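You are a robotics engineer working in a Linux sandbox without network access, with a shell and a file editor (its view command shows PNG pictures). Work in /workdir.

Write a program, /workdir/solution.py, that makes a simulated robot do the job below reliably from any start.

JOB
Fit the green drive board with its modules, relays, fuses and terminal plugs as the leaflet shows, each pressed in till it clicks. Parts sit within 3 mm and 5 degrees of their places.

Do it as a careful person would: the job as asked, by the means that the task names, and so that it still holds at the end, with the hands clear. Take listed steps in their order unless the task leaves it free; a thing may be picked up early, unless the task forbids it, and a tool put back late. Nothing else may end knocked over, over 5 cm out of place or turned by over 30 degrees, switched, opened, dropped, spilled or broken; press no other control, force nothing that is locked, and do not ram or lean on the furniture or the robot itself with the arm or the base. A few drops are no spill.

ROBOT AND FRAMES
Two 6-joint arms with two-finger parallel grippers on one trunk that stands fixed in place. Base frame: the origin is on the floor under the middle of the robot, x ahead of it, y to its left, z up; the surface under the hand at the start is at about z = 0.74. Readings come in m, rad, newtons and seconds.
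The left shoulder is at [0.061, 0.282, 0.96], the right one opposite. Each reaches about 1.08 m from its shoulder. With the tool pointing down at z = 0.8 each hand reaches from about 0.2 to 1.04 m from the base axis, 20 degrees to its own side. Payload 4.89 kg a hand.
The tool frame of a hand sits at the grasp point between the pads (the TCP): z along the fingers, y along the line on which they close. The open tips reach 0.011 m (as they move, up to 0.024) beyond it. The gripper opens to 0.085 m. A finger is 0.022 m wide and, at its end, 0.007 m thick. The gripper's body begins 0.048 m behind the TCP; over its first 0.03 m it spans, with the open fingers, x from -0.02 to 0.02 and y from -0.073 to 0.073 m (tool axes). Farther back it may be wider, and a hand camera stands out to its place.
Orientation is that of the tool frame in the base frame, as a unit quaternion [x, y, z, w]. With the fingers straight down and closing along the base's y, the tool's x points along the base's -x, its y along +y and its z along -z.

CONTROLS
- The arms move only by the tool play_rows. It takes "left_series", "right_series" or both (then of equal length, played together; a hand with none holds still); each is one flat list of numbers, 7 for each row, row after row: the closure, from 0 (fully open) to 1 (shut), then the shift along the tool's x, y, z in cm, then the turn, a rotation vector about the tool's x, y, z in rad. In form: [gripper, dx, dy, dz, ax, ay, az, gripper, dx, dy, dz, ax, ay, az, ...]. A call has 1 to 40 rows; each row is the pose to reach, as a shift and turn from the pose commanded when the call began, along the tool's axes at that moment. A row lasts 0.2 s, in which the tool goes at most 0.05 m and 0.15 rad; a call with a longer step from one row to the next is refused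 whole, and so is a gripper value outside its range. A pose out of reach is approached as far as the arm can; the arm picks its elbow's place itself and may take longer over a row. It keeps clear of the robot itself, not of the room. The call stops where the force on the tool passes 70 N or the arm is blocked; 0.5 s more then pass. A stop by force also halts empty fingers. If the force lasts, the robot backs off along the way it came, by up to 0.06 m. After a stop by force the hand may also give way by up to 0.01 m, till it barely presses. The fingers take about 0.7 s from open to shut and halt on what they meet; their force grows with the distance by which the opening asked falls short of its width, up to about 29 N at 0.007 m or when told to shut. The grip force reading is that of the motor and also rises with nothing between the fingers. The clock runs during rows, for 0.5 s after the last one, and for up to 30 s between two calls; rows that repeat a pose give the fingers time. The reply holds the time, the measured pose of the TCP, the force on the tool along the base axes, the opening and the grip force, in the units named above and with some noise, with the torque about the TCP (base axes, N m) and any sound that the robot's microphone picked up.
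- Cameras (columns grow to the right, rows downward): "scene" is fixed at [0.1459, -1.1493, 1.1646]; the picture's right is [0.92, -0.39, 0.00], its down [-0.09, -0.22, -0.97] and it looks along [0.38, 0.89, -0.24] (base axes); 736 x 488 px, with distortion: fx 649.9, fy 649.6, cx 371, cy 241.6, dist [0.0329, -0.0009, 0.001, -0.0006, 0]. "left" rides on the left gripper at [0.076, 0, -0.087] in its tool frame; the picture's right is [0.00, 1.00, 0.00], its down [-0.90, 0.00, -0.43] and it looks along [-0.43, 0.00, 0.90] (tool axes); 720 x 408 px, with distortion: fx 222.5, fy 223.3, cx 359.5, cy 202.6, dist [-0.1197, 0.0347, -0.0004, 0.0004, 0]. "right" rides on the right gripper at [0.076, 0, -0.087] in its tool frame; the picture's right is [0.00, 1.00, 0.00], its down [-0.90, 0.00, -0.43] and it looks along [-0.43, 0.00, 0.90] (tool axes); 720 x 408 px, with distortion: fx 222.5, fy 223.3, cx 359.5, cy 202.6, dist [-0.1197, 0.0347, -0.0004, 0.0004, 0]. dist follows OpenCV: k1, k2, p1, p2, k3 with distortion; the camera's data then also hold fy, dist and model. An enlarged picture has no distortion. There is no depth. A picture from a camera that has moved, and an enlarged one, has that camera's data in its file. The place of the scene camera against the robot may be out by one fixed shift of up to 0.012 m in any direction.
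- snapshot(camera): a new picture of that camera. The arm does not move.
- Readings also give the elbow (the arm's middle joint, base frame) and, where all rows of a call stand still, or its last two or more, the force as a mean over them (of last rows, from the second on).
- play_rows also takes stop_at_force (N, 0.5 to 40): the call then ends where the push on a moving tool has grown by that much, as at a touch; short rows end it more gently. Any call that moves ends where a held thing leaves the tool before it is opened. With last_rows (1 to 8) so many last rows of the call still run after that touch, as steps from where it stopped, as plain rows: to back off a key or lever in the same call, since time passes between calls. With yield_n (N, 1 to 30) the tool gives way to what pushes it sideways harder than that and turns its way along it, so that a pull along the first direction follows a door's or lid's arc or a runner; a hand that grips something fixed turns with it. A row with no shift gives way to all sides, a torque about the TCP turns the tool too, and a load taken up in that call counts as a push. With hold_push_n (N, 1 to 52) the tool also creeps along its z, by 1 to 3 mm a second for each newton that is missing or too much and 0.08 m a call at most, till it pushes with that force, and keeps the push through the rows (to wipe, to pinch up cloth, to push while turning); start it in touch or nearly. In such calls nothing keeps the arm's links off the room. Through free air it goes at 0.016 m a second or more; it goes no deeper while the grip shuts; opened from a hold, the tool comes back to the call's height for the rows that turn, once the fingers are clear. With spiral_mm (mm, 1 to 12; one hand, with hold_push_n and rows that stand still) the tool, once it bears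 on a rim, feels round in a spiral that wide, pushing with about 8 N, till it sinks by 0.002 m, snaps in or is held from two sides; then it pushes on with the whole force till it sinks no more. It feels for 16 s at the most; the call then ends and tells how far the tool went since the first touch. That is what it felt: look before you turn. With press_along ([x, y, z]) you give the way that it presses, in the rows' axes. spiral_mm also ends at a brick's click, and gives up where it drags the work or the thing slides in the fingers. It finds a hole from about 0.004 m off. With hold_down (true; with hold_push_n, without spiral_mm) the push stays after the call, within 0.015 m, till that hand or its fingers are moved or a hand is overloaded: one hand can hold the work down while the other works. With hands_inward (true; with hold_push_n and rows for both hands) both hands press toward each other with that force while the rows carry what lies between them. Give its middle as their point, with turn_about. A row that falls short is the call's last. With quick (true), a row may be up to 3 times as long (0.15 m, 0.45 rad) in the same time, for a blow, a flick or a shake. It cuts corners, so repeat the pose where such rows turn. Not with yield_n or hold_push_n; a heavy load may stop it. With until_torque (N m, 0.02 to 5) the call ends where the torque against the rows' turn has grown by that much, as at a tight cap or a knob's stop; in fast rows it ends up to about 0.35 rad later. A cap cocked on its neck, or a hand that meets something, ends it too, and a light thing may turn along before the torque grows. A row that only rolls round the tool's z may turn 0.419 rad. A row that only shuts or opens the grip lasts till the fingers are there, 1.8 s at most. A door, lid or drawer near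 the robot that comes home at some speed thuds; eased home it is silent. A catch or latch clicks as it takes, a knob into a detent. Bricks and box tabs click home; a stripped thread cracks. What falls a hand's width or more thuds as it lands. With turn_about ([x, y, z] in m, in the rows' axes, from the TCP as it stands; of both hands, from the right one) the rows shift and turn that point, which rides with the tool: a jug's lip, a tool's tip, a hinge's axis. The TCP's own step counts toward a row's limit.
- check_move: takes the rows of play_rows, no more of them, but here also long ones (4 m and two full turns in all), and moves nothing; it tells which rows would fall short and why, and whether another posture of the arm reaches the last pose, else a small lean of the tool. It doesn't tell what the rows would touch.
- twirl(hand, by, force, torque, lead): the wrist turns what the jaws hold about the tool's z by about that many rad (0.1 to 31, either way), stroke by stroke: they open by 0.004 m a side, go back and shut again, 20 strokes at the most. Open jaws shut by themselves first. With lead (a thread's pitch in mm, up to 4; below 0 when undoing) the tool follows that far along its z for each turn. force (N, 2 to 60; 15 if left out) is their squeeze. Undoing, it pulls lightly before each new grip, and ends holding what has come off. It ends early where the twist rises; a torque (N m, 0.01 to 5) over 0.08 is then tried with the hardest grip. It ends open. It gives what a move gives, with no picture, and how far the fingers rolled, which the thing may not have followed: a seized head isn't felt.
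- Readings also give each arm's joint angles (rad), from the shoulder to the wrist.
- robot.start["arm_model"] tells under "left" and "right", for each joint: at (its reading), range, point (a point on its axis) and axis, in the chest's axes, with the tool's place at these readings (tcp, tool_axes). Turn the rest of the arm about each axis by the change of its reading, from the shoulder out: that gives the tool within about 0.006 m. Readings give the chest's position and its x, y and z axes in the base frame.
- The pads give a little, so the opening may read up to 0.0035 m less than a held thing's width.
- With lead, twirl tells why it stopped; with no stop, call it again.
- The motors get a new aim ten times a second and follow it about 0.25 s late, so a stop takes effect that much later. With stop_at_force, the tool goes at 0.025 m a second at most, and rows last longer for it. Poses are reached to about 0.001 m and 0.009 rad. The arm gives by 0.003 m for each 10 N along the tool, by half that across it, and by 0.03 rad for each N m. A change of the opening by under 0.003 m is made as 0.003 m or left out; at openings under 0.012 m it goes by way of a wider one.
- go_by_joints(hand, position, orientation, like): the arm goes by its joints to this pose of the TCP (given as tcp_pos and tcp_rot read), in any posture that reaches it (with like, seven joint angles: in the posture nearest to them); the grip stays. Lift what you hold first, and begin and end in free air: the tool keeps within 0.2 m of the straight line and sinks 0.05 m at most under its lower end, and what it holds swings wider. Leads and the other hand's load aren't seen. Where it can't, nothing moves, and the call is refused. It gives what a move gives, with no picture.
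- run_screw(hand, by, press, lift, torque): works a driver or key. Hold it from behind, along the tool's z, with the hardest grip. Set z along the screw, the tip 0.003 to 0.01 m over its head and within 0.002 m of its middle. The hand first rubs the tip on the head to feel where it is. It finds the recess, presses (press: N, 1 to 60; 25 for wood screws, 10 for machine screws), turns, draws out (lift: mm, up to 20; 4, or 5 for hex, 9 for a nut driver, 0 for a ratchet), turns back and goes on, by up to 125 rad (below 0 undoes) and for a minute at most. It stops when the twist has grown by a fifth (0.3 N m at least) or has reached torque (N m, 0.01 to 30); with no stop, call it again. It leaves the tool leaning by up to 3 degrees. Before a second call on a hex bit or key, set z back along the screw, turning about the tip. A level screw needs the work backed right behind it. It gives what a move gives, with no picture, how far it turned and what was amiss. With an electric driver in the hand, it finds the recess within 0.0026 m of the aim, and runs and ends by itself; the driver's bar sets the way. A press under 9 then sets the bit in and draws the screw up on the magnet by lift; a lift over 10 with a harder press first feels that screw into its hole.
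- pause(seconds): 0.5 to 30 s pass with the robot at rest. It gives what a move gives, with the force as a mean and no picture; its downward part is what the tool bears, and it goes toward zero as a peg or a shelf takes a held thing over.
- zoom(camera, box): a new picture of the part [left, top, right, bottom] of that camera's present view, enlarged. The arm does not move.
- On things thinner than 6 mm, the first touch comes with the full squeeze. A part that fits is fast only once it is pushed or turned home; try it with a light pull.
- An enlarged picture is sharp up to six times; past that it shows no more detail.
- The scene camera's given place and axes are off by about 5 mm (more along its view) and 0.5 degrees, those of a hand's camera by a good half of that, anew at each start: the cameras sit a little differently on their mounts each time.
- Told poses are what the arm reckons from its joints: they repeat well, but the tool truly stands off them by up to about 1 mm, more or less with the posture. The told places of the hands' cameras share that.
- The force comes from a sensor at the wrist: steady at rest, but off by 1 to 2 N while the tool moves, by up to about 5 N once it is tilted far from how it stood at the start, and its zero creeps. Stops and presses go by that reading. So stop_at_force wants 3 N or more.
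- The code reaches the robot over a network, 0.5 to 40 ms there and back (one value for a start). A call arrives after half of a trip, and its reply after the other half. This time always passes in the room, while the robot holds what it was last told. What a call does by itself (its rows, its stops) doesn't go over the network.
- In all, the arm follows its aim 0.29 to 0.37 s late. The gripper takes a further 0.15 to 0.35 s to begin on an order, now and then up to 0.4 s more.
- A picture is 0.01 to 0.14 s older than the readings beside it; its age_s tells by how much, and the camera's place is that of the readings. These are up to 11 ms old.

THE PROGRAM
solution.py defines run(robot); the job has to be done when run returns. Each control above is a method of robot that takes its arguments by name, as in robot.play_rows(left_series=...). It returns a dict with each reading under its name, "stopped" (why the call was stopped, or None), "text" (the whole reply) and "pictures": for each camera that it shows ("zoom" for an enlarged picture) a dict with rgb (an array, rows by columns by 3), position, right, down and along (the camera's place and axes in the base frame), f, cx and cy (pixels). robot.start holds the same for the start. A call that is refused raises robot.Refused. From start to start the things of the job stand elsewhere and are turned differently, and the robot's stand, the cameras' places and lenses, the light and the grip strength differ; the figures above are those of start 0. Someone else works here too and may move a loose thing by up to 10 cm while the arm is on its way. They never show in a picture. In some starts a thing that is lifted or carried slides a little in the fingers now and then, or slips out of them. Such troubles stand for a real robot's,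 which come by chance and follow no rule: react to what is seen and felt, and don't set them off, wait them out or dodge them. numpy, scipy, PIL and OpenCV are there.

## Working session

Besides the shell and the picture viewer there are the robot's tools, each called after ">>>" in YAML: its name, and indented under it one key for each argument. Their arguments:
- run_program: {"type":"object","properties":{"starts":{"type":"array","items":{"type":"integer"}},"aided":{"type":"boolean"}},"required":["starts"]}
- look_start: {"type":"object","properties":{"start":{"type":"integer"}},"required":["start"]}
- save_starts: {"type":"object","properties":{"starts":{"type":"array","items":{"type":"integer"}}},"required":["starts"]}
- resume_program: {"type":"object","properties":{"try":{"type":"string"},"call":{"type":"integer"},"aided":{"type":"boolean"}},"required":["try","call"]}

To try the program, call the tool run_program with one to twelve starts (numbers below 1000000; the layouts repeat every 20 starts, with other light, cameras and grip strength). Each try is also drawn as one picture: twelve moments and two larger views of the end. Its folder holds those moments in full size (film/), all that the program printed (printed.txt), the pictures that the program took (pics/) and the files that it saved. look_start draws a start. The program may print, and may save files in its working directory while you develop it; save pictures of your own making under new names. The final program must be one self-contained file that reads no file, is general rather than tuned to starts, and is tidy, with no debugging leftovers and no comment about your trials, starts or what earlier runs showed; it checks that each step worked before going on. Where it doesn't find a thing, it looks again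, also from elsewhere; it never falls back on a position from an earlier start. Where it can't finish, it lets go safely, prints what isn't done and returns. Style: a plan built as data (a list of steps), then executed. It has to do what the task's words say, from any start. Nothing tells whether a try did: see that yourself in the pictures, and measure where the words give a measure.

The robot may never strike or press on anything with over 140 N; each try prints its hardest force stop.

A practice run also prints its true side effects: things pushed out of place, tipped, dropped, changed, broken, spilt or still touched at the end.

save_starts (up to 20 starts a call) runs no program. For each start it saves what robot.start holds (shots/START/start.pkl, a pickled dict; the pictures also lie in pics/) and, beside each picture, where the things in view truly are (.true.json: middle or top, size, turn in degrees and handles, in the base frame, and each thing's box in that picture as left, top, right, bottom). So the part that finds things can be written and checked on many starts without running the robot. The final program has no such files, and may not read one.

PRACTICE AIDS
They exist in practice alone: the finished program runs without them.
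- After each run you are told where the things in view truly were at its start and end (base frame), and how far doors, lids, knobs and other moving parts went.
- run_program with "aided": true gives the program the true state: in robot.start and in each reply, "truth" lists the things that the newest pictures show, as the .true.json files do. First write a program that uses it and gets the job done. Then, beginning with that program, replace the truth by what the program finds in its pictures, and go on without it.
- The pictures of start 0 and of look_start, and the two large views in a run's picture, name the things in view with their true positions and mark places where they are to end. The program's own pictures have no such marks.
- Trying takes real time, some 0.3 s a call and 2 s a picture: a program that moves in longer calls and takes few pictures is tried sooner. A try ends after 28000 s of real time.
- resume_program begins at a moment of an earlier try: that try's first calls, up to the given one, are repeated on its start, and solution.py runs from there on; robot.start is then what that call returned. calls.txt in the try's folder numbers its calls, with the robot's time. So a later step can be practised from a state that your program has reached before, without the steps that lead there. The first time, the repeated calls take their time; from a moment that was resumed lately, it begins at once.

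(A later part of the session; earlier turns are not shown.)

>>> run_program:
  starts: [100,101,102,103,104,105,106,107,108,109]
  aided: false

```text
start 100: the program ran to its end; ended at 1472 s after 690 calls; force stops 0; side effects: none; picture: runs/021_start100/film.png
truly, at the start (base frame, m): drive board middle [0.682, -0.071, 0.754], turned 89.0 degrees; bridge module middle [0.533, 0.14, 0.753], turned 27.0 degrees; bridge module middle [0.599, -0.24, 0.753], turned 168.0 degrees; controller module middle [0.759, 0.09, 0.749], turned -66.0 degrees; converter module middle [0.828, -0.209, 0.75], turned 77.0 degrees; radio module middle [0.744, 0.175, 0.749], turned 68.0 degrees; grey relay middle [0.528, 0.074, 0.753], turned 92.0 degrees; grey relay middle [0.83, -0.308, 0.753], turned 44.0 degrees; yellow fuse middle [0.504, -0.289, 0.744], turned 45.0 degrees; pink fuse middle [0.835, -0.1, 0.744], turned 155.0 degrees; green terminal plug middle [0.586, 0.084, 0.747], turned -108.0 degrees; green terminal plug middle [0.692, -0.36, 0.747], turned 164.0 degrees; orange terminal plug middle [0.801, -0.006, 0.747], turned -146.0 degrees; fuse stand middle [0.76, -0.265, 0.747], turned -90.0 degrees; brass thumb nut middle [0.665, 0.31, 0.747], turned -90.0 degrees; green axle collar middle [0.595, 0.33, 0.749], turned -90.0 degrees
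truly, at the end (base frame, m): drive board middle [0.682, -0.071, 0.754], turned 89.0 degrees; bridge module middle [0.68, -0.089, 0.773], turned 89.0 degrees; bridge module middle [0.678, -0.146, 0.773], turned 89.0 degrees; controller module middle [0.726, -0.143, 0.769], turned 89.0 degrees; converter module middle [0.728, -0.078, 0.769], turned 89.0 degrees; radio module middle [0.729, -0.029, 0.777], turned 89.0 degrees; grey relay middle [0.681, -0.034, 0.776], turned 89.0 degrees; grey relay middle [0.682, 0.012, 0.776], turned 89.0 degrees; yellow fuse middle [0.633, -0.036, 0.774], turned 89.0 degrees; pink fuse middle [0.73, 0.013, 0.774], turned 89.0 degrees; green terminal plug middle [0.63, -0.145, 0.771], turned -91.0 degrees; green terminal plug middle [0.632, -0.087, 0.771], turned 88.0 degrees; orange terminal plug middle [0.634, 0.013, 0.771], turned 89.0 degrees; blue bearing bridge middle [0.595, 0.545, 0.755], turned -90.0 degrees; bridge rest middle [0.595, 0.545, 0.746], turned -90.0 degrees; black banana plug middle [0.628, -0.615, 0.747], turned -90.0 degrees
fitted: controller module
fitted: converter module
radio module: the part slipped out of the fingers
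fitted: radio module
fitted: bridge module L
fitted: bridge module R
fitted: relay K1
fitted: relay K2
fitted: pink fuse (4 A)
fitted: yellow fuse (20 A)
orange plug (12 V IN): the part slipped out of the fingers
fitted: orange plug (12 V IN)
fitted: green plug (MOTOR L)
green plug (MOTOR R): the part slipped out of the fingers
fitted: green plug (MOTOR R)

start 101: the program ran to its end; ended at 1476 s after 655 calls; force stops 0; side effects: none; picture: runs/021_start101/film.png
truly, at the start (base frame, m): drive board middle [0.733, 0.073, 0.754], turned -179.0 degrees; bridge module middle [0.49, 0.005, 0.753], turned -104.0 degrees; bridge module middle [0.683, -0.122, 0.753], turned -153.0 degrees; controller module middle [0.574, 0.149, 0.749], turned -100.0 degrees; converter module middle [0.52, 0.063, 0.75], turned -24.0 degrees; radio module middle [0.796, 0.367, 0.749], turned 157.0 degrees; grey relay middle [0.605, 0.279, 0.753], turned 68.0 degrees; grey relay middle [0.83, -0.05, 0.753], turned 137.0 degrees; yellow fuse middle [0.669, -0.19, 0.744], turned -20.0 degrees; pink fuse middle [0.584, -0.144, 0.744], turned 19.0 degrees; green terminal plug middle [0.758, 0.284, 0.747], turned -150.0 degrees; green terminal plug middle [0.702, -0.298, 0.747], turned 166.0 degrees; orange terminal plug middle [0.664, 0.239, 0.747], turned -46.0 degrees; green axle collar middle [0.595, 0.43, 0.749], turned -90.0 degrees; brass thumb nut middle [0.665, 0.41, 0.747], turned -90.0 degrees; yellow axle collar middle [0.6, 0.49, 0.744], turned -90.0 degrees
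truly, at the end (base frame, m): drive board middle [0.734, 0.073, 0.754], turned -179.0 degrees; bridge module middle [0.809, 0.072, 0.773], turned -179.0 degrees; bridge module middle [0.751, 0.071, 0.773], turned -179.0 degrees; controller module middle [0.803, 0.12, 0.769], turned -179.0 degrees; converter module middle [0.738, 0.119, 0.769], turned -179.0 degrees; radio module middle [0.689, 0.118, 0.777], turned -180.0 degrees; grey relay middle [0.651, 0.07, 0.776], turned -180.0 degrees; grey relay middle [0.697, 0.071, 0.776], turned -179.0 degrees; yellow fuse middle [0.7, 0.023, 0.774], turned -179.0 degrees; pink fuse middle [0.648, 0.118, 0.774], turned -179.0 degrees; green terminal plug middle [0.809, 0.024, 0.771], turned -179.0 degrees; green terminal plug middle [0.751, 0.023, 0.771], turned 1.0 degrees; orange terminal plug middle [0.651, 0.022, 0.771], turned 0.0 degrees; blue bearing bridge middle [0.595, 0.645, 0.755], turned -90.0 degrees; bridge rest middle [0.595, 0.645, 0.746], turned -90.0 degrees; yellow axle collar middle [0.6, 0.49, 0.744], turned -90.0 degrees
fitted: controller module
fitted: converter module
radio module: the part is not where it was
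fitted: radio module
fitted: bridge module L
fitted: bridge module R
relay K1: the part slipped out of the fingers
fitted: relay K1
fitted: relay K2
fitted: pink fuse (4 A)
fitted: yellow fuse (20 A)
fitted: orange plug (12 V IN)
fitted: green plug (MOTOR L)
fitted: green plug (MOTOR R)

start 102: the program ran to its end; ended at 1425 s after 636 calls; force stops 0; side effects: none; picture: runs/021_start102/film.png
truly, at the start (base frame, m): drive board middle [0.625, 0.045, 0.754], turned -90.0 degrees; bridge module middle [0.405, 0.346, 0.753], turned 115.0 degrees; bridge module middle [0.354, -0.093, 0.753], turned 27.0 degrees; controller module middle [0.585, 0.298, 0.749], turned -29.0 degrees; converter module middle [0.761, -0.052, 0.75], turned 51.0 degrees; radio module middle [0.773, 0.384, 0.749], turned 39.0 degrees; grey relay middle [0.472, 0.118, 0.753], turned -65.0 degrees; grey relay middle [0.463, -0.028, 0.753], turned -116.0 degrees; yellow fuse middle [0.506, 0.042, 0.744], turned 31.0 degrees; pink fuse middle [0.566, -0.337, 0.744], turned 46.0 degrees; green terminal plug middle [0.782, 0.185, 0.747], turned 88.0 degrees; green terminal plug middle [0.524, -0.161, 0.747], turned -56.0 degrees; orange terminal plug middle [0.504, 0.24, 0.747], turned 84.0 degrees; brass thumb nut middle [0.615, 0.41, 0.747], turned -90.0 degrees; green axle collar middle [0.545, 0.43, 0.749], turned -90.0 degrees; fuse stand middle [0.71, -0.165, 0.747], turned -90.0 degrees
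truly, at the end (base frame, m): drive board middle [0.625, 0.045, 0.754], turned -90.0 degrees; bridge module middle [0.627, 0.12, 0.773], turned -90.0 degrees; bridge module middle [0.627, 0.062, 0.773], turned -90.0 degrees; controller module middle [0.579, 0.115, 0.769], turned -90.0 degrees; converter module middle [0.579, 0.05, 0.769], turned -90.0 degrees; radio module middle [0.579, 0.001, 0.778], turned -90.0 degrees; grey relay middle [0.627, -0.038, 0.776], turned -91.0 degrees; grey relay middle [0.627, 0.008, 0.776], turned -90.0 degrees; yellow fuse middle [0.675, 0.011, 0.774], turned 90.0 degrees; pink fuse middle [0.579, -0.04, 0.774], turned 90.0 degrees; green terminal plug middle [0.675, 0.062, 0.771], turned -91.0 degrees; green terminal plug middle [0.675, 0.12, 0.771], turned -90.0 degrees; orange terminal plug middle [0.675, -0.038, 0.771], turned 90.0 degrees; blue bearing bridge middle [0.545, 0.645, 0.755], turned -90.0 degrees; bridge rest middle [0.545, 0.645, 0.746], turned -90.0 degrees; black banana plug middle [0.578, -0.516, 0.747], turned -90.0 degrees
fitted: controller module
fitted: converter module
fitted: radio module
fitted: bridge module L
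fitted: bridge module R
relay K1: the fingers did not close on the part as expected
relay K1: the part slipped out of the fingers
fitted: relay K1
fitted: relay K2
fitted: pink fuse (4 A)
fitted: yellow fuse (20 A)
orange plug (12 V IN): the part slipped out of the fingers
fitted: orange plug (12 V IN)
fitted: green plug (MOTOR L)
fitted: green plug (MOTOR R)

start 103: the program ran to its end; ended at 1300 s after 579 calls; force stops 0; side effects: none; picture: runs/021_start103/film.png
truly, at the start (base frame, m): drive board middle [0.574, -0.145, 0.754], turned 12.0 degrees; bridge module middle [0.763, 0.043, 0.753], turned 20.0 degrees; bridge module middle [0.619, -0.464, 0.753], turned -170.0 degrees; controller module middle [0.713, 0.146, 0.749], turned -40.0 degrees; converter module middle [0.607, -0.286, 0.75], turned 43.0 degrees; radio module middle [0.421, 0.086, 0.749], turned -28.0 degrees; grey relay middle [0.619, 0.055, 0.753], turned 83.0 degrees; grey relay middle [0.675, -0.279, 0.753], turned -169.0 degrees; yellow fuse middle [0.37, -0.25, 0.744], turned 164.0 degrees; pink fuse middle [0.756, -0.139, 0.744], turned 62.0 degrees; green terminal plug middle [0.58, -0.009, 0.747], turned -140.0 degrees; green terminal plug middle [0.775, -0.253, 0.747], turned -99.0 degrees; orange terminal plug middle [0.493, 0.026, 0.747], turned -136.0 degrees; green axle collar middle [0.545, 0.23, 0.749], turned -90.0 degrees; brass thumb nut middle [0.615, 0.21, 0.747], turned -90.0 degrees; yellow axle collar middle [0.55, 0.29, 0.744], turned -90.0 degrees
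truly, at the end (base frame, m): drive board middle [0.574, -0.145, 0.754], turned 12.0 degrees; bridge module middle [0.501, -0.158, 0.773], turned 12.0 degrees; bridge module middle [0.557, -0.146, 0.773], turned 12.0 degrees; controller module middle [0.516, -0.204, 0.769], turned 12.0 degrees; converter module middle [0.579, -0.191, 0.769], turned 12.0 degrees; radio module middle [0.627, -0.18, 0.777], turned 12.0 degrees; grey relay middle [0.655, -0.125, 0.776], turned 12.0 degrees; grey relay middle [0.61, -0.135, 0.776], turned 12.0 degrees; yellow fuse middle [0.597, -0.089, 0.774], turned 12.0 degrees; pink fuse middle [0.667, -0.172, 0.774], turned 12.0 degrees; green terminal plug middle [0.491, -0.111, 0.771], turned 12.0 degrees; green terminal plug middle [0.548, -0.099, 0.771], turned 12.0 degrees; orange terminal plug middle [0.645, -0.078, 0.771], turned 12.0 degrees; blue bearing bridge middle [0.545, 0.445, 0.755], turned -90.0 degrees; black banana plug middle [0.578, -0.715, 0.747], turned -90.0 degrees; bridge rest middle [0.545, 0.445, 0.746], turned -90.0 degrees
controller module: the part is not where it was
fitted: controller module
fitted: converter module
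fitted: radio module
fitted: bridge module L
fitted: bridge module R
fitted: relay K1
fitted: relay K2
fitted: pink fuse (4 A)
fitted: yellow fuse (20 A)
fitted: orange plug (12 V IN)
fitted: green plug (MOTOR L)
fitted: green plug (MOTOR R)

start 104: the program ran to its end; ended at 1397 s after 627 calls; force stops 0; side effects: none; picture: runs/021_start104/film.png
truly, at the start (base frame, m): drive board middle [0.62, -0.139, 0.754], turned -87.0 degrees; bridge module middle [0.476, 0.053, 0.753], turned -99.0 degrees; bridge module middle [0.615, -0.526, 0.753], turned 38.0 degrees; controller module middle [0.807, 0.142, 0.749], turned 20.0 degrees; converter module middle [0.535, -0.47, 0.75], turned -57.0 degrees; radio module middle [0.393, -0.001, 0.749], turned 86.0 degrees; grey relay middle [0.704, 0.068, 0.753], turned 63.0 degrees; grey relay middle [0.63, -0.433, 0.753], turned -129.0 degrees; yellow fuse middle [0.621, -0.335, 0.744], turned 127.0 degrees; pink fuse middle [0.361, -0.15, 0.744], turned 50.0 degrees; green terminal plug middle [0.742, -0.269, 0.747], turned 73.0 degrees; green terminal plug middle [0.768, -0.342, 0.747], turned 87.0 degrees; orange terminal plug middle [0.636, 0.098, 0.747], turned 25.0 degrees; fuse stand middle [0.71, -0.365, 0.747], turned -90.0 degrees; black post sleeve middle [0.69, 0.275, 0.759], turned -90.0 degrees; brass thumb nut middle [0.62, 0.275, 0.747], turned -90.0 degrees
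truly, at the end (base frame, m): drive board middle [0.62, -0.139, 0.754], turned -87.0 degrees; bridge module middle [0.618, -0.064, 0.773], turned -87.0 degrees; bridge module middle [0.621, -0.122, 0.773], turned -87.0 degrees; controller module middle [0.57, -0.072, 0.769], turned -87.0 degrees; converter module middle [0.574, -0.136, 0.769], turned -87.0 degrees; radio module middle [0.577, -0.186, 0.777], turned -87.0 degrees; grey relay middle [0.624, -0.176, 0.776], turned -86.0 degrees; grey relay middle [0.627, -0.222, 0.776], turned -87.0 degrees; yellow fuse middle [0.672, -0.17, 0.774], turned 93.0 degrees; pink fuse middle [0.579, -0.226, 0.774], turned -87.0 degrees; green terminal plug middle [0.666, -0.061, 0.771], turned 93.0 degrees; green terminal plug middle [0.669, -0.119, 0.771], turned 93.0 degrees; orange terminal plug middle [0.675, -0.219, 0.771], turned -87.0 degrees; blue bearing bridge middle [0.545, 0.445, 0.755], turned -90.0 degrees; black banana plug middle [0.578, -0.715, 0.747], turned -90.0 degrees; bridge rest middle [0.545, 0.445, 0.746], turned -90.0 degrees
fitted: controller module
fitted: converter module
fitted: radio module
fitted: bridge module L
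fitted: bridge module R
fitted: relay K1
fitted: relay K2
fitted: pink fuse (4 A)
fitted: yellow fuse (20 A)
fitted: orange plug (12 V IN)
fitted: green plug (MOTOR L)
fitted: green plug (MOTOR R)

start 105: the program ran to its end; ended at 1315 s after 585 calls; force stops 0; side effects: none; picture: runs/021_start105/film.png
truly, at the start (base frame, m): drive board middle [0.539, 0.048, 0.754], turned -118.0 degrees; bridge module middle [0.728, 0.346, 0.753], turned 22.0 degrees; bridge module middle [0.598, -0.218, 0.753], turned 37.0 degrees; controller module middle [0.605, 0.324, 0.749], turned 146.0 degrees; converter module middle [0.772, -0.144, 0.75], turned -145.0 degrees; radio module middle [0.74, 0.142, 0.749], turned -116.0 degrees; grey relay middle [0.761, -0.059, 0.753], turned -104.0 degrees; grey relay middle [0.733, -0.271, 0.753], turned 133.0 degrees; yellow fuse middle [0.549, -0.138, 0.744], turned -111.0 degrees; pink fuse middle [0.524, -0.268, 0.744], turned -179.0 degrees; green terminal plug middle [0.398, 0.281, 0.747], turned 38.0 degrees; green terminal plug middle [0.652, -0.124, 0.747], turned 164.0 degrees; orange terminal plug middle [0.687, 0.245, 0.747], turned -137.0 degrees; fuse stand middle [0.71, -0.165, 0.747], turned -90.0 degrees; brass thumb nut middle [0.615, 0.41, 0.747], turned -90.0 degrees; green axle collar middle [0.545, 0.43, 0.749], turned -90.0 degrees
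truly, at the end (base frame, m): drive board middle [0.539, 0.048, 0.754], turned -118.0 degrees; bridge module middle [0.549, 0.062, 0.773], turned -118.0 degrees; bridge module middle [0.576, 0.114, 0.773], turned -118.0 degrees; controller module middle [0.531, 0.132, 0.769], turned -118.0 degrees; converter module middle [0.501, 0.074, 0.769], turned -118.0 degrees; radio module middle [0.478, 0.031, 0.778], turned -118.0 degrees; grey relay middle [0.524, 0.014, 0.776], turned -118.0 degrees; grey relay middle [0.503, -0.026, 0.776], turned -118.0 degrees; yellow fuse middle [0.568, -0.005, 0.774], turned 62.0 degrees; pink fuse middle [0.459, -0.006, 0.774], turned 62.0 degrees; green terminal plug middle [0.591, 0.04, 0.771], turned 62.0 degrees; green terminal plug middle [0.619, 0.091, 0.771], turned -118.0 degrees; orange terminal plug middle [0.545, -0.049, 0.771], turned 62.0 degrees; blue bearing bridge middle [0.545, 0.645, 0.755], turned -90.0 degrees; bridge rest middle [0.545, 0.645, 0.746], turned -90.0 degrees; black banana plug middle [0.578, -0.516, 0.747], turned -90.0 degrees
fitted: controller module
fitted: converter module
fitted: radio module
fitted: bridge module L
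fitted: bridge module R
fitted: relay K1
fitted: relay K2
fitted: pink fuse (4 A)
fitted: yellow fuse (20 A)
fitted: orange plug (12 V IN)
fitted: green plug (MOTOR L)
fitted: green plug (MOTOR R)

start 106: the program ran to its end; ended at 1259 s after 580 calls; force stops 0; side effects: none; picture: runs/021_start106/film.png
truly, at the start (base frame, m): drive board middle [0.571, 0.022, 0.754], turned -87.0 degrees; bridge module middle [0.714, 0.085, 0.753], turned -64.0 degrees; bridge module middle [0.597, -0.289, 0.753], turned -48.0 degrees; controller module middle [0.422, 0.294, 0.749], turned -32.0 degrees; converter module middle [0.382, 0.05, 0.75], turned -110.0 degrees; radio module middle [0.334, 0.114, 0.749], turned -111.0 degrees; grey relay middle [0.508, 0.224, 0.753], turned 42.0 degrees; grey relay middle [0.305, -0.125, 0.753], turned 138.0 degrees; yellow fuse middle [0.744, -0.163, 0.744], turned 6.0 degrees; pink fuse middle [0.59, -0.145, 0.744], turned 48.0 degrees; green terminal plug middle [0.651, 0.221, 0.747], turned -132.0 degrees; green terminal plug middle [0.807, -0.188, 0.747], turned -10.0 degrees; orange terminal plug middle [0.602, 0.255, 0.747], turned 69.0 degrees; fuse stand middle [0.66, -0.165, 0.747], turned -90.0 degrees; brass thumb nut middle [0.565, 0.41, 0.747], turned -90.0 degrees; black post sleeve middle [0.65, 0.415, 0.759], turned -90.0 degrees
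truly, at the end (base frame, m): drive board middle [0.571, 0.022, 0.754], turned -87.0 degrees; bridge module middle [0.57, 0.097, 0.773], turned -87.0 degrees; bridge module middle [0.572, 0.039, 0.773], turned -87.0 degrees; controller module middle [0.522, 0.09, 0.769], turned -87.0 degrees; converter module middle [0.525, 0.025, 0.769], turned -87.0 degrees; radio module middle [0.527, -0.024, 0.778], turned -88.0 degrees; grey relay middle [0.577, -0.061, 0.776], turned -87.0 degrees; grey relay middle [0.575, -0.015, 0.776], turned -88.0 degrees; yellow fuse middle [0.622, -0.009, 0.774], turned -87.0 degrees; pink fuse middle [0.529, -0.065, 0.774], turned 93.0 degrees; green terminal plug middle [0.62, 0.041, 0.771], turned 93.0 degrees; green terminal plug middle [0.618, 0.1, 0.771], turned 92.0 degrees; orange terminal plug middle [0.625, -0.058, 0.771], turned -88.0 degrees; blue bearing bridge middle [0.495, 0.645, 0.755], turned -90.0 degrees; bridge rest middle [0.495, 0.645, 0.746], turned -90.0 degrees; black banana plug middle [0.528, -0.516, 0.747], turned -90.0 degrees
fitted: controller module
fitted: converter module
fitted: radio module
fitted: bridge module L
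fitted: bridge module R
fitted: relay K1
fitted: relay K2
fitted: pink fuse (4 A)
fitted: yellow fuse (20 A)
fitted: orange plug (12 V IN)
fitted: green plug (MOTOR L)
fitted: green plug (MOTOR R)

start 107: the program ran to its end; ended at 1328 s after 604 calls; force stops 0; side effects: none; picture: runs/021_start107/film.png
truly, at the start (base frame, m): drive board middle [0.611, -0.021, 0.754], turned -91.0 degrees; bridge module middle [0.476, 0.105, 0.753], turned 66.0 degrees; bridge module middle [0.481, -0.07, 0.753], turned -173.0 degrees; controller module middle [0.731, 0.224, 0.749], turned 87.0 degrees; converter module middle [0.439, -0.13, 0.75], turned 81.0 degrees; radio module middle [0.755, 0.295, 0.749], turned 128.0 degrees; grey relay middle [0.63, 0.171, 0.753], turned -17.0 degrees; grey relay middle [0.764, -0.319, 0.753], turned 47.0 degrees; yellow fuse middle [0.762, -0.168, 0.744], turned -32.0 degrees; pink fuse middle [0.566, -0.355, 0.744], turned 25.0 degrees; green terminal plug middle [0.579, 0.135, 0.747], turned 139.0 degrees; green terminal plug middle [0.505, -0.347, 0.747], turned -174.0 degrees; orange terminal plug middle [0.57, 0.201, 0.747], turned 132.0 degrees; black post sleeve middle [0.7, 0.365, 0.759], turned -90.0 degrees; black post sleeve middle [0.69, 0.425, 0.759], turned -90.0 degrees; brass thumb nut middle [0.62, 0.425, 0.747], turned -90.0 degrees
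truly, at the end (base frame, m): drive board middle [0.611, -0.021, 0.754], turned -91.0 degrees; bridge module middle [0.614, 0.054, 0.773], turned -91.0 degrees; bridge module middle [0.613, -0.004, 0.773], turned -91.0 degrees; controller module middle [0.566, 0.05, 0.769], turned -91.0 degrees; converter module middle [0.565, -0.016, 0.769], turned -91.0 degrees; radio module middle [0.564, -0.065, 0.778], turned -91.0 degrees; grey relay middle [0.612, -0.058, 0.776], turned -91.0 degrees; grey relay middle [0.611, -0.104, 0.776], turned -91.0 degrees; yellow fuse middle [0.66, -0.056, 0.774], turned 89.0 degrees; pink fuse middle [0.563, -0.105, 0.774], turned 89.0 degrees; green terminal plug middle [0.661, -0.005, 0.771], turned 89.0 degrees; green terminal plug middle [0.662, 0.053, 0.771], turned -91.0 degrees; orange terminal plug middle [0.659, -0.105, 0.771], turned 89.0 degrees; blue bearing bridge middle [0.545, 0.595, 0.755], turned -90.0 degrees; bridge rest middle [0.545, 0.595, 0.746], turned -90.0 degrees; black banana plug middle [0.578, -0.566, 0.747], turned -90.0 degrees
fitted: controller module
fitted: converter module
fitted: radio module
fitted: bridge module L
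fitted: bridge module R
fitted: relay K1
fitted: relay K2
fitted: pink fuse (4 A)
fitted: yellow fuse (20 A)
fitted: orange plug (12 V IN)
fitted: green plug (MOTOR L)
fitted: green plug (MOTOR R)

start 108: the program ran to its end; ended at 1302 s after 565 calls; force stops 0; side effects: none; picture: runs/021_start108/film.png
truly, at the start (base frame, m): drive board middle [0.66, -0.005, 0.754], turned -98.0 degrees; bridge module middle [0.424, 0.278, 0.753], turned -54.0 degrees; bridge module middle [0.509, -0.19, 0.753], turned -39.0 degrees; controller module middle [0.617, 0.226, 0.749], turned -90.0 degrees; converter module middle [0.588, -0.292, 0.75], turned -14.0 degrees; radio module middle [0.516, 0.076, 0.749], turned 48.0 degrees; grey relay middle [0.55, 0.164, 0.753], turned -86.0 degrees; grey relay middle [0.418, 0.055, 0.753], turned -78.0 degrees; yellow fuse middle [0.432, -0.035, 0.744], turned 141.0 degrees; pink fuse middle [0.496, -0.054, 0.744], turned -20.0 degrees; green terminal plug middle [0.649, 0.168, 0.747], turned 15.0 degrees; green terminal plug middle [0.443, -0.173, 0.747], turned 70.0 degrees; orange terminal plug middle [0.47, 0.176, 0.747], turned 21.0 degrees; fuse stand middle [0.66, -0.215, 0.747], turned -90.0 degrees; leaflet middle [0.874, -0.005, 0.873], turned -90.0 degrees; green axle collar middle [0.495, 0.38, 0.749], turned -90.0 degrees
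truly, at the end (base frame, m): drive board middle [0.66, -0.005, 0.754], turned -98.0 degrees; bridge module middle [0.672, 0.068, 0.773], turned -98.0 degrees; bridge module middle [0.664, 0.011, 0.773], turned -98.0 degrees; controller module middle [0.624, 0.07, 0.769], turned -98.0 degrees; converter module middle [0.615, 0.006, 0.769], turned -98.0 degrees; radio module middle [0.608, -0.043, 0.778], turned -99.0 degrees; grey relay middle [0.65, -0.088, 0.776], turned -98.0 degrees; grey relay middle [0.657, -0.042, 0.776], turned -98.0 degrees; yellow fuse middle [0.705, -0.046, 0.774], turned 82.0 degrees; pink fuse middle [0.602, -0.083, 0.774], turned 82.0 degrees; green terminal plug middle [0.712, 0.004, 0.771], turned -98.0 degrees; green terminal plug middle [0.72, 0.062, 0.771], turned 82.0 degrees; orange terminal plug middle [0.698, -0.095, 0.771], turned 82.0 degrees; blue bearing bridge middle [0.495, 0.595, 0.755], turned -90.0 degrees; bridge rest middle [0.495, 0.595, 0.746], turned -90.0 degrees; black banana plug middle [0.528, -0.566, 0.747], turned -90.0 degrees
fitted: controller module
fitted: converter module
fitted: radio module
fitted: bridge module L
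fitted: bridge module R
fitted: relay K1
fitted: relay K2
fitted: pink fuse (4 A)
fitted: yellow fuse (20 A)
fitted: orange plug (12 V IN)
fitted: green plug (MOTOR L)
fitted: green plug (MOTOR R)

start 109: the program ran to its end; ended at 1579 s after 700 calls; force stops 0; side effects: none; picture: runs/021_start109/film.png
truly, at the start (base frame, m): drive board middle [0.614, -0.083, 0.754], turned -90.0 degrees; bridge module middle [0.603, 0.145, 0.753], turned -144.0 degrees; bridge module middle [0.419, -0.141, 0.753], turned -87.0 degrees; controller module middle [0.487, -0.105, 0.749], turned -44.0 degrees; converter module middle [0.758, -0.171, 0.75], turned 55.0 degrees; radio module middle [0.612, 0.082, 0.749], turned 7.0 degrees; grey relay middle [0.688, 0.219, 0.753], turned 2.0 degrees; grey relay middle [0.886, -0.245, 0.753], turned -64.0 degrees; yellow fuse middle [0.706, 0.078, 0.744], turned -67.0 degrees; pink fuse middle [0.554, -0.241, 0.744], turned -160.0 degrees; green terminal plug middle [0.676, 0.17, 0.747], turned 91.0 degrees; green terminal plug middle [0.833, -0.288, 0.747], turned 135.0 degrees; orange terminal plug middle [0.474, 0.251, 0.747], turned -116.0 degrees; black post sleeve middle [0.7, 0.315, 0.759], turned -90.0 degrees; black post sleeve middle [0.69, 0.375, 0.759], turned -90.0 degrees; brass thumb nut middle [0.615, 0.31, 0.747], turned -90.0 degrees
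truly, at the end (base frame, m): drive board middle [0.614, -0.083, 0.754], turned -90.0 degrees; bridge module middle [0.616, -0.008, 0.773], turned -90.0 degrees; bridge module middle [0.616, -0.065, 0.773], turned -90.0 degrees; controller module middle [0.568, -0.012, 0.769], turned -90.0 degrees; converter module middle [0.568, -0.078, 0.769], turned -90.0 degrees; radio module middle [0.568, -0.126, 0.778], turned -90.0 degrees; grey relay middle [0.616, -0.166, 0.776], turned -90.0 degrees; grey relay middle [0.616, -0.12, 0.776], turned -90.0 degrees; yellow fuse middle [0.664, -0.117, 0.774], turned 90.0 degrees; pink fuse middle [0.568, -0.167, 0.774], turned -90.0 degrees; green terminal plug middle [0.664, -0.066, 0.771], turned 90.0 degrees; green terminal plug middle [0.664, -0.007, 0.771], turned -90.0 degrees; orange terminal plug middle [0.664, -0.166, 0.771], turned -90.0 degrees; blue bearing bridge middle [0.545, 0.545, 0.755], turned -90.0 degrees; bridge rest middle [0.545, 0.545, 0.746], turned -90.0 degrees; black banana plug middle [0.578, -0.616, 0.747], turned -90.0 degrees
fitted: controller module
fitted: converter module
fitted: radio module
fitted: bridge module L
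fitted: bridge module R
fitted: relay K1
fitted: relay K2
pink fuse (4 A): the part does not go into its place in the fuse stand
fitted: pink fuse (4 A)
fitted: yellow fuse (20 A)
fitted: orange plug (12 V IN)
fitted: green plug (MOTOR L)
fitted: green plug (MOTOR R)
```

```bash
cd /workdir && wc -l solution.py && md5sum solution.py && grep -nE "truth|open\(|np\.load|pickle|imwrite|DEBUG" solution.py | head; ls; ls tries 2>/dev/null | tail -15
```

```text
1887 solution.py
1a4f2fffdf8e4ec9a3d57d9396691fc7  solution.py
1145:    def open(self, width=OPENING):
1571:        arm.open()
1678:        arm.open(grasp.width + move.gap)
1692:            arm.open(grasp.width + move.gap)
1746:        move.arm.open(move.grasp.width + move.gap)
1841:            arm.open(min(arm.width + GAPS[1], OPENING))
1858:                self.arms[0].open()
1872:                arm.open()
dev
pics
runs
shots
solution.py
src
start0
```

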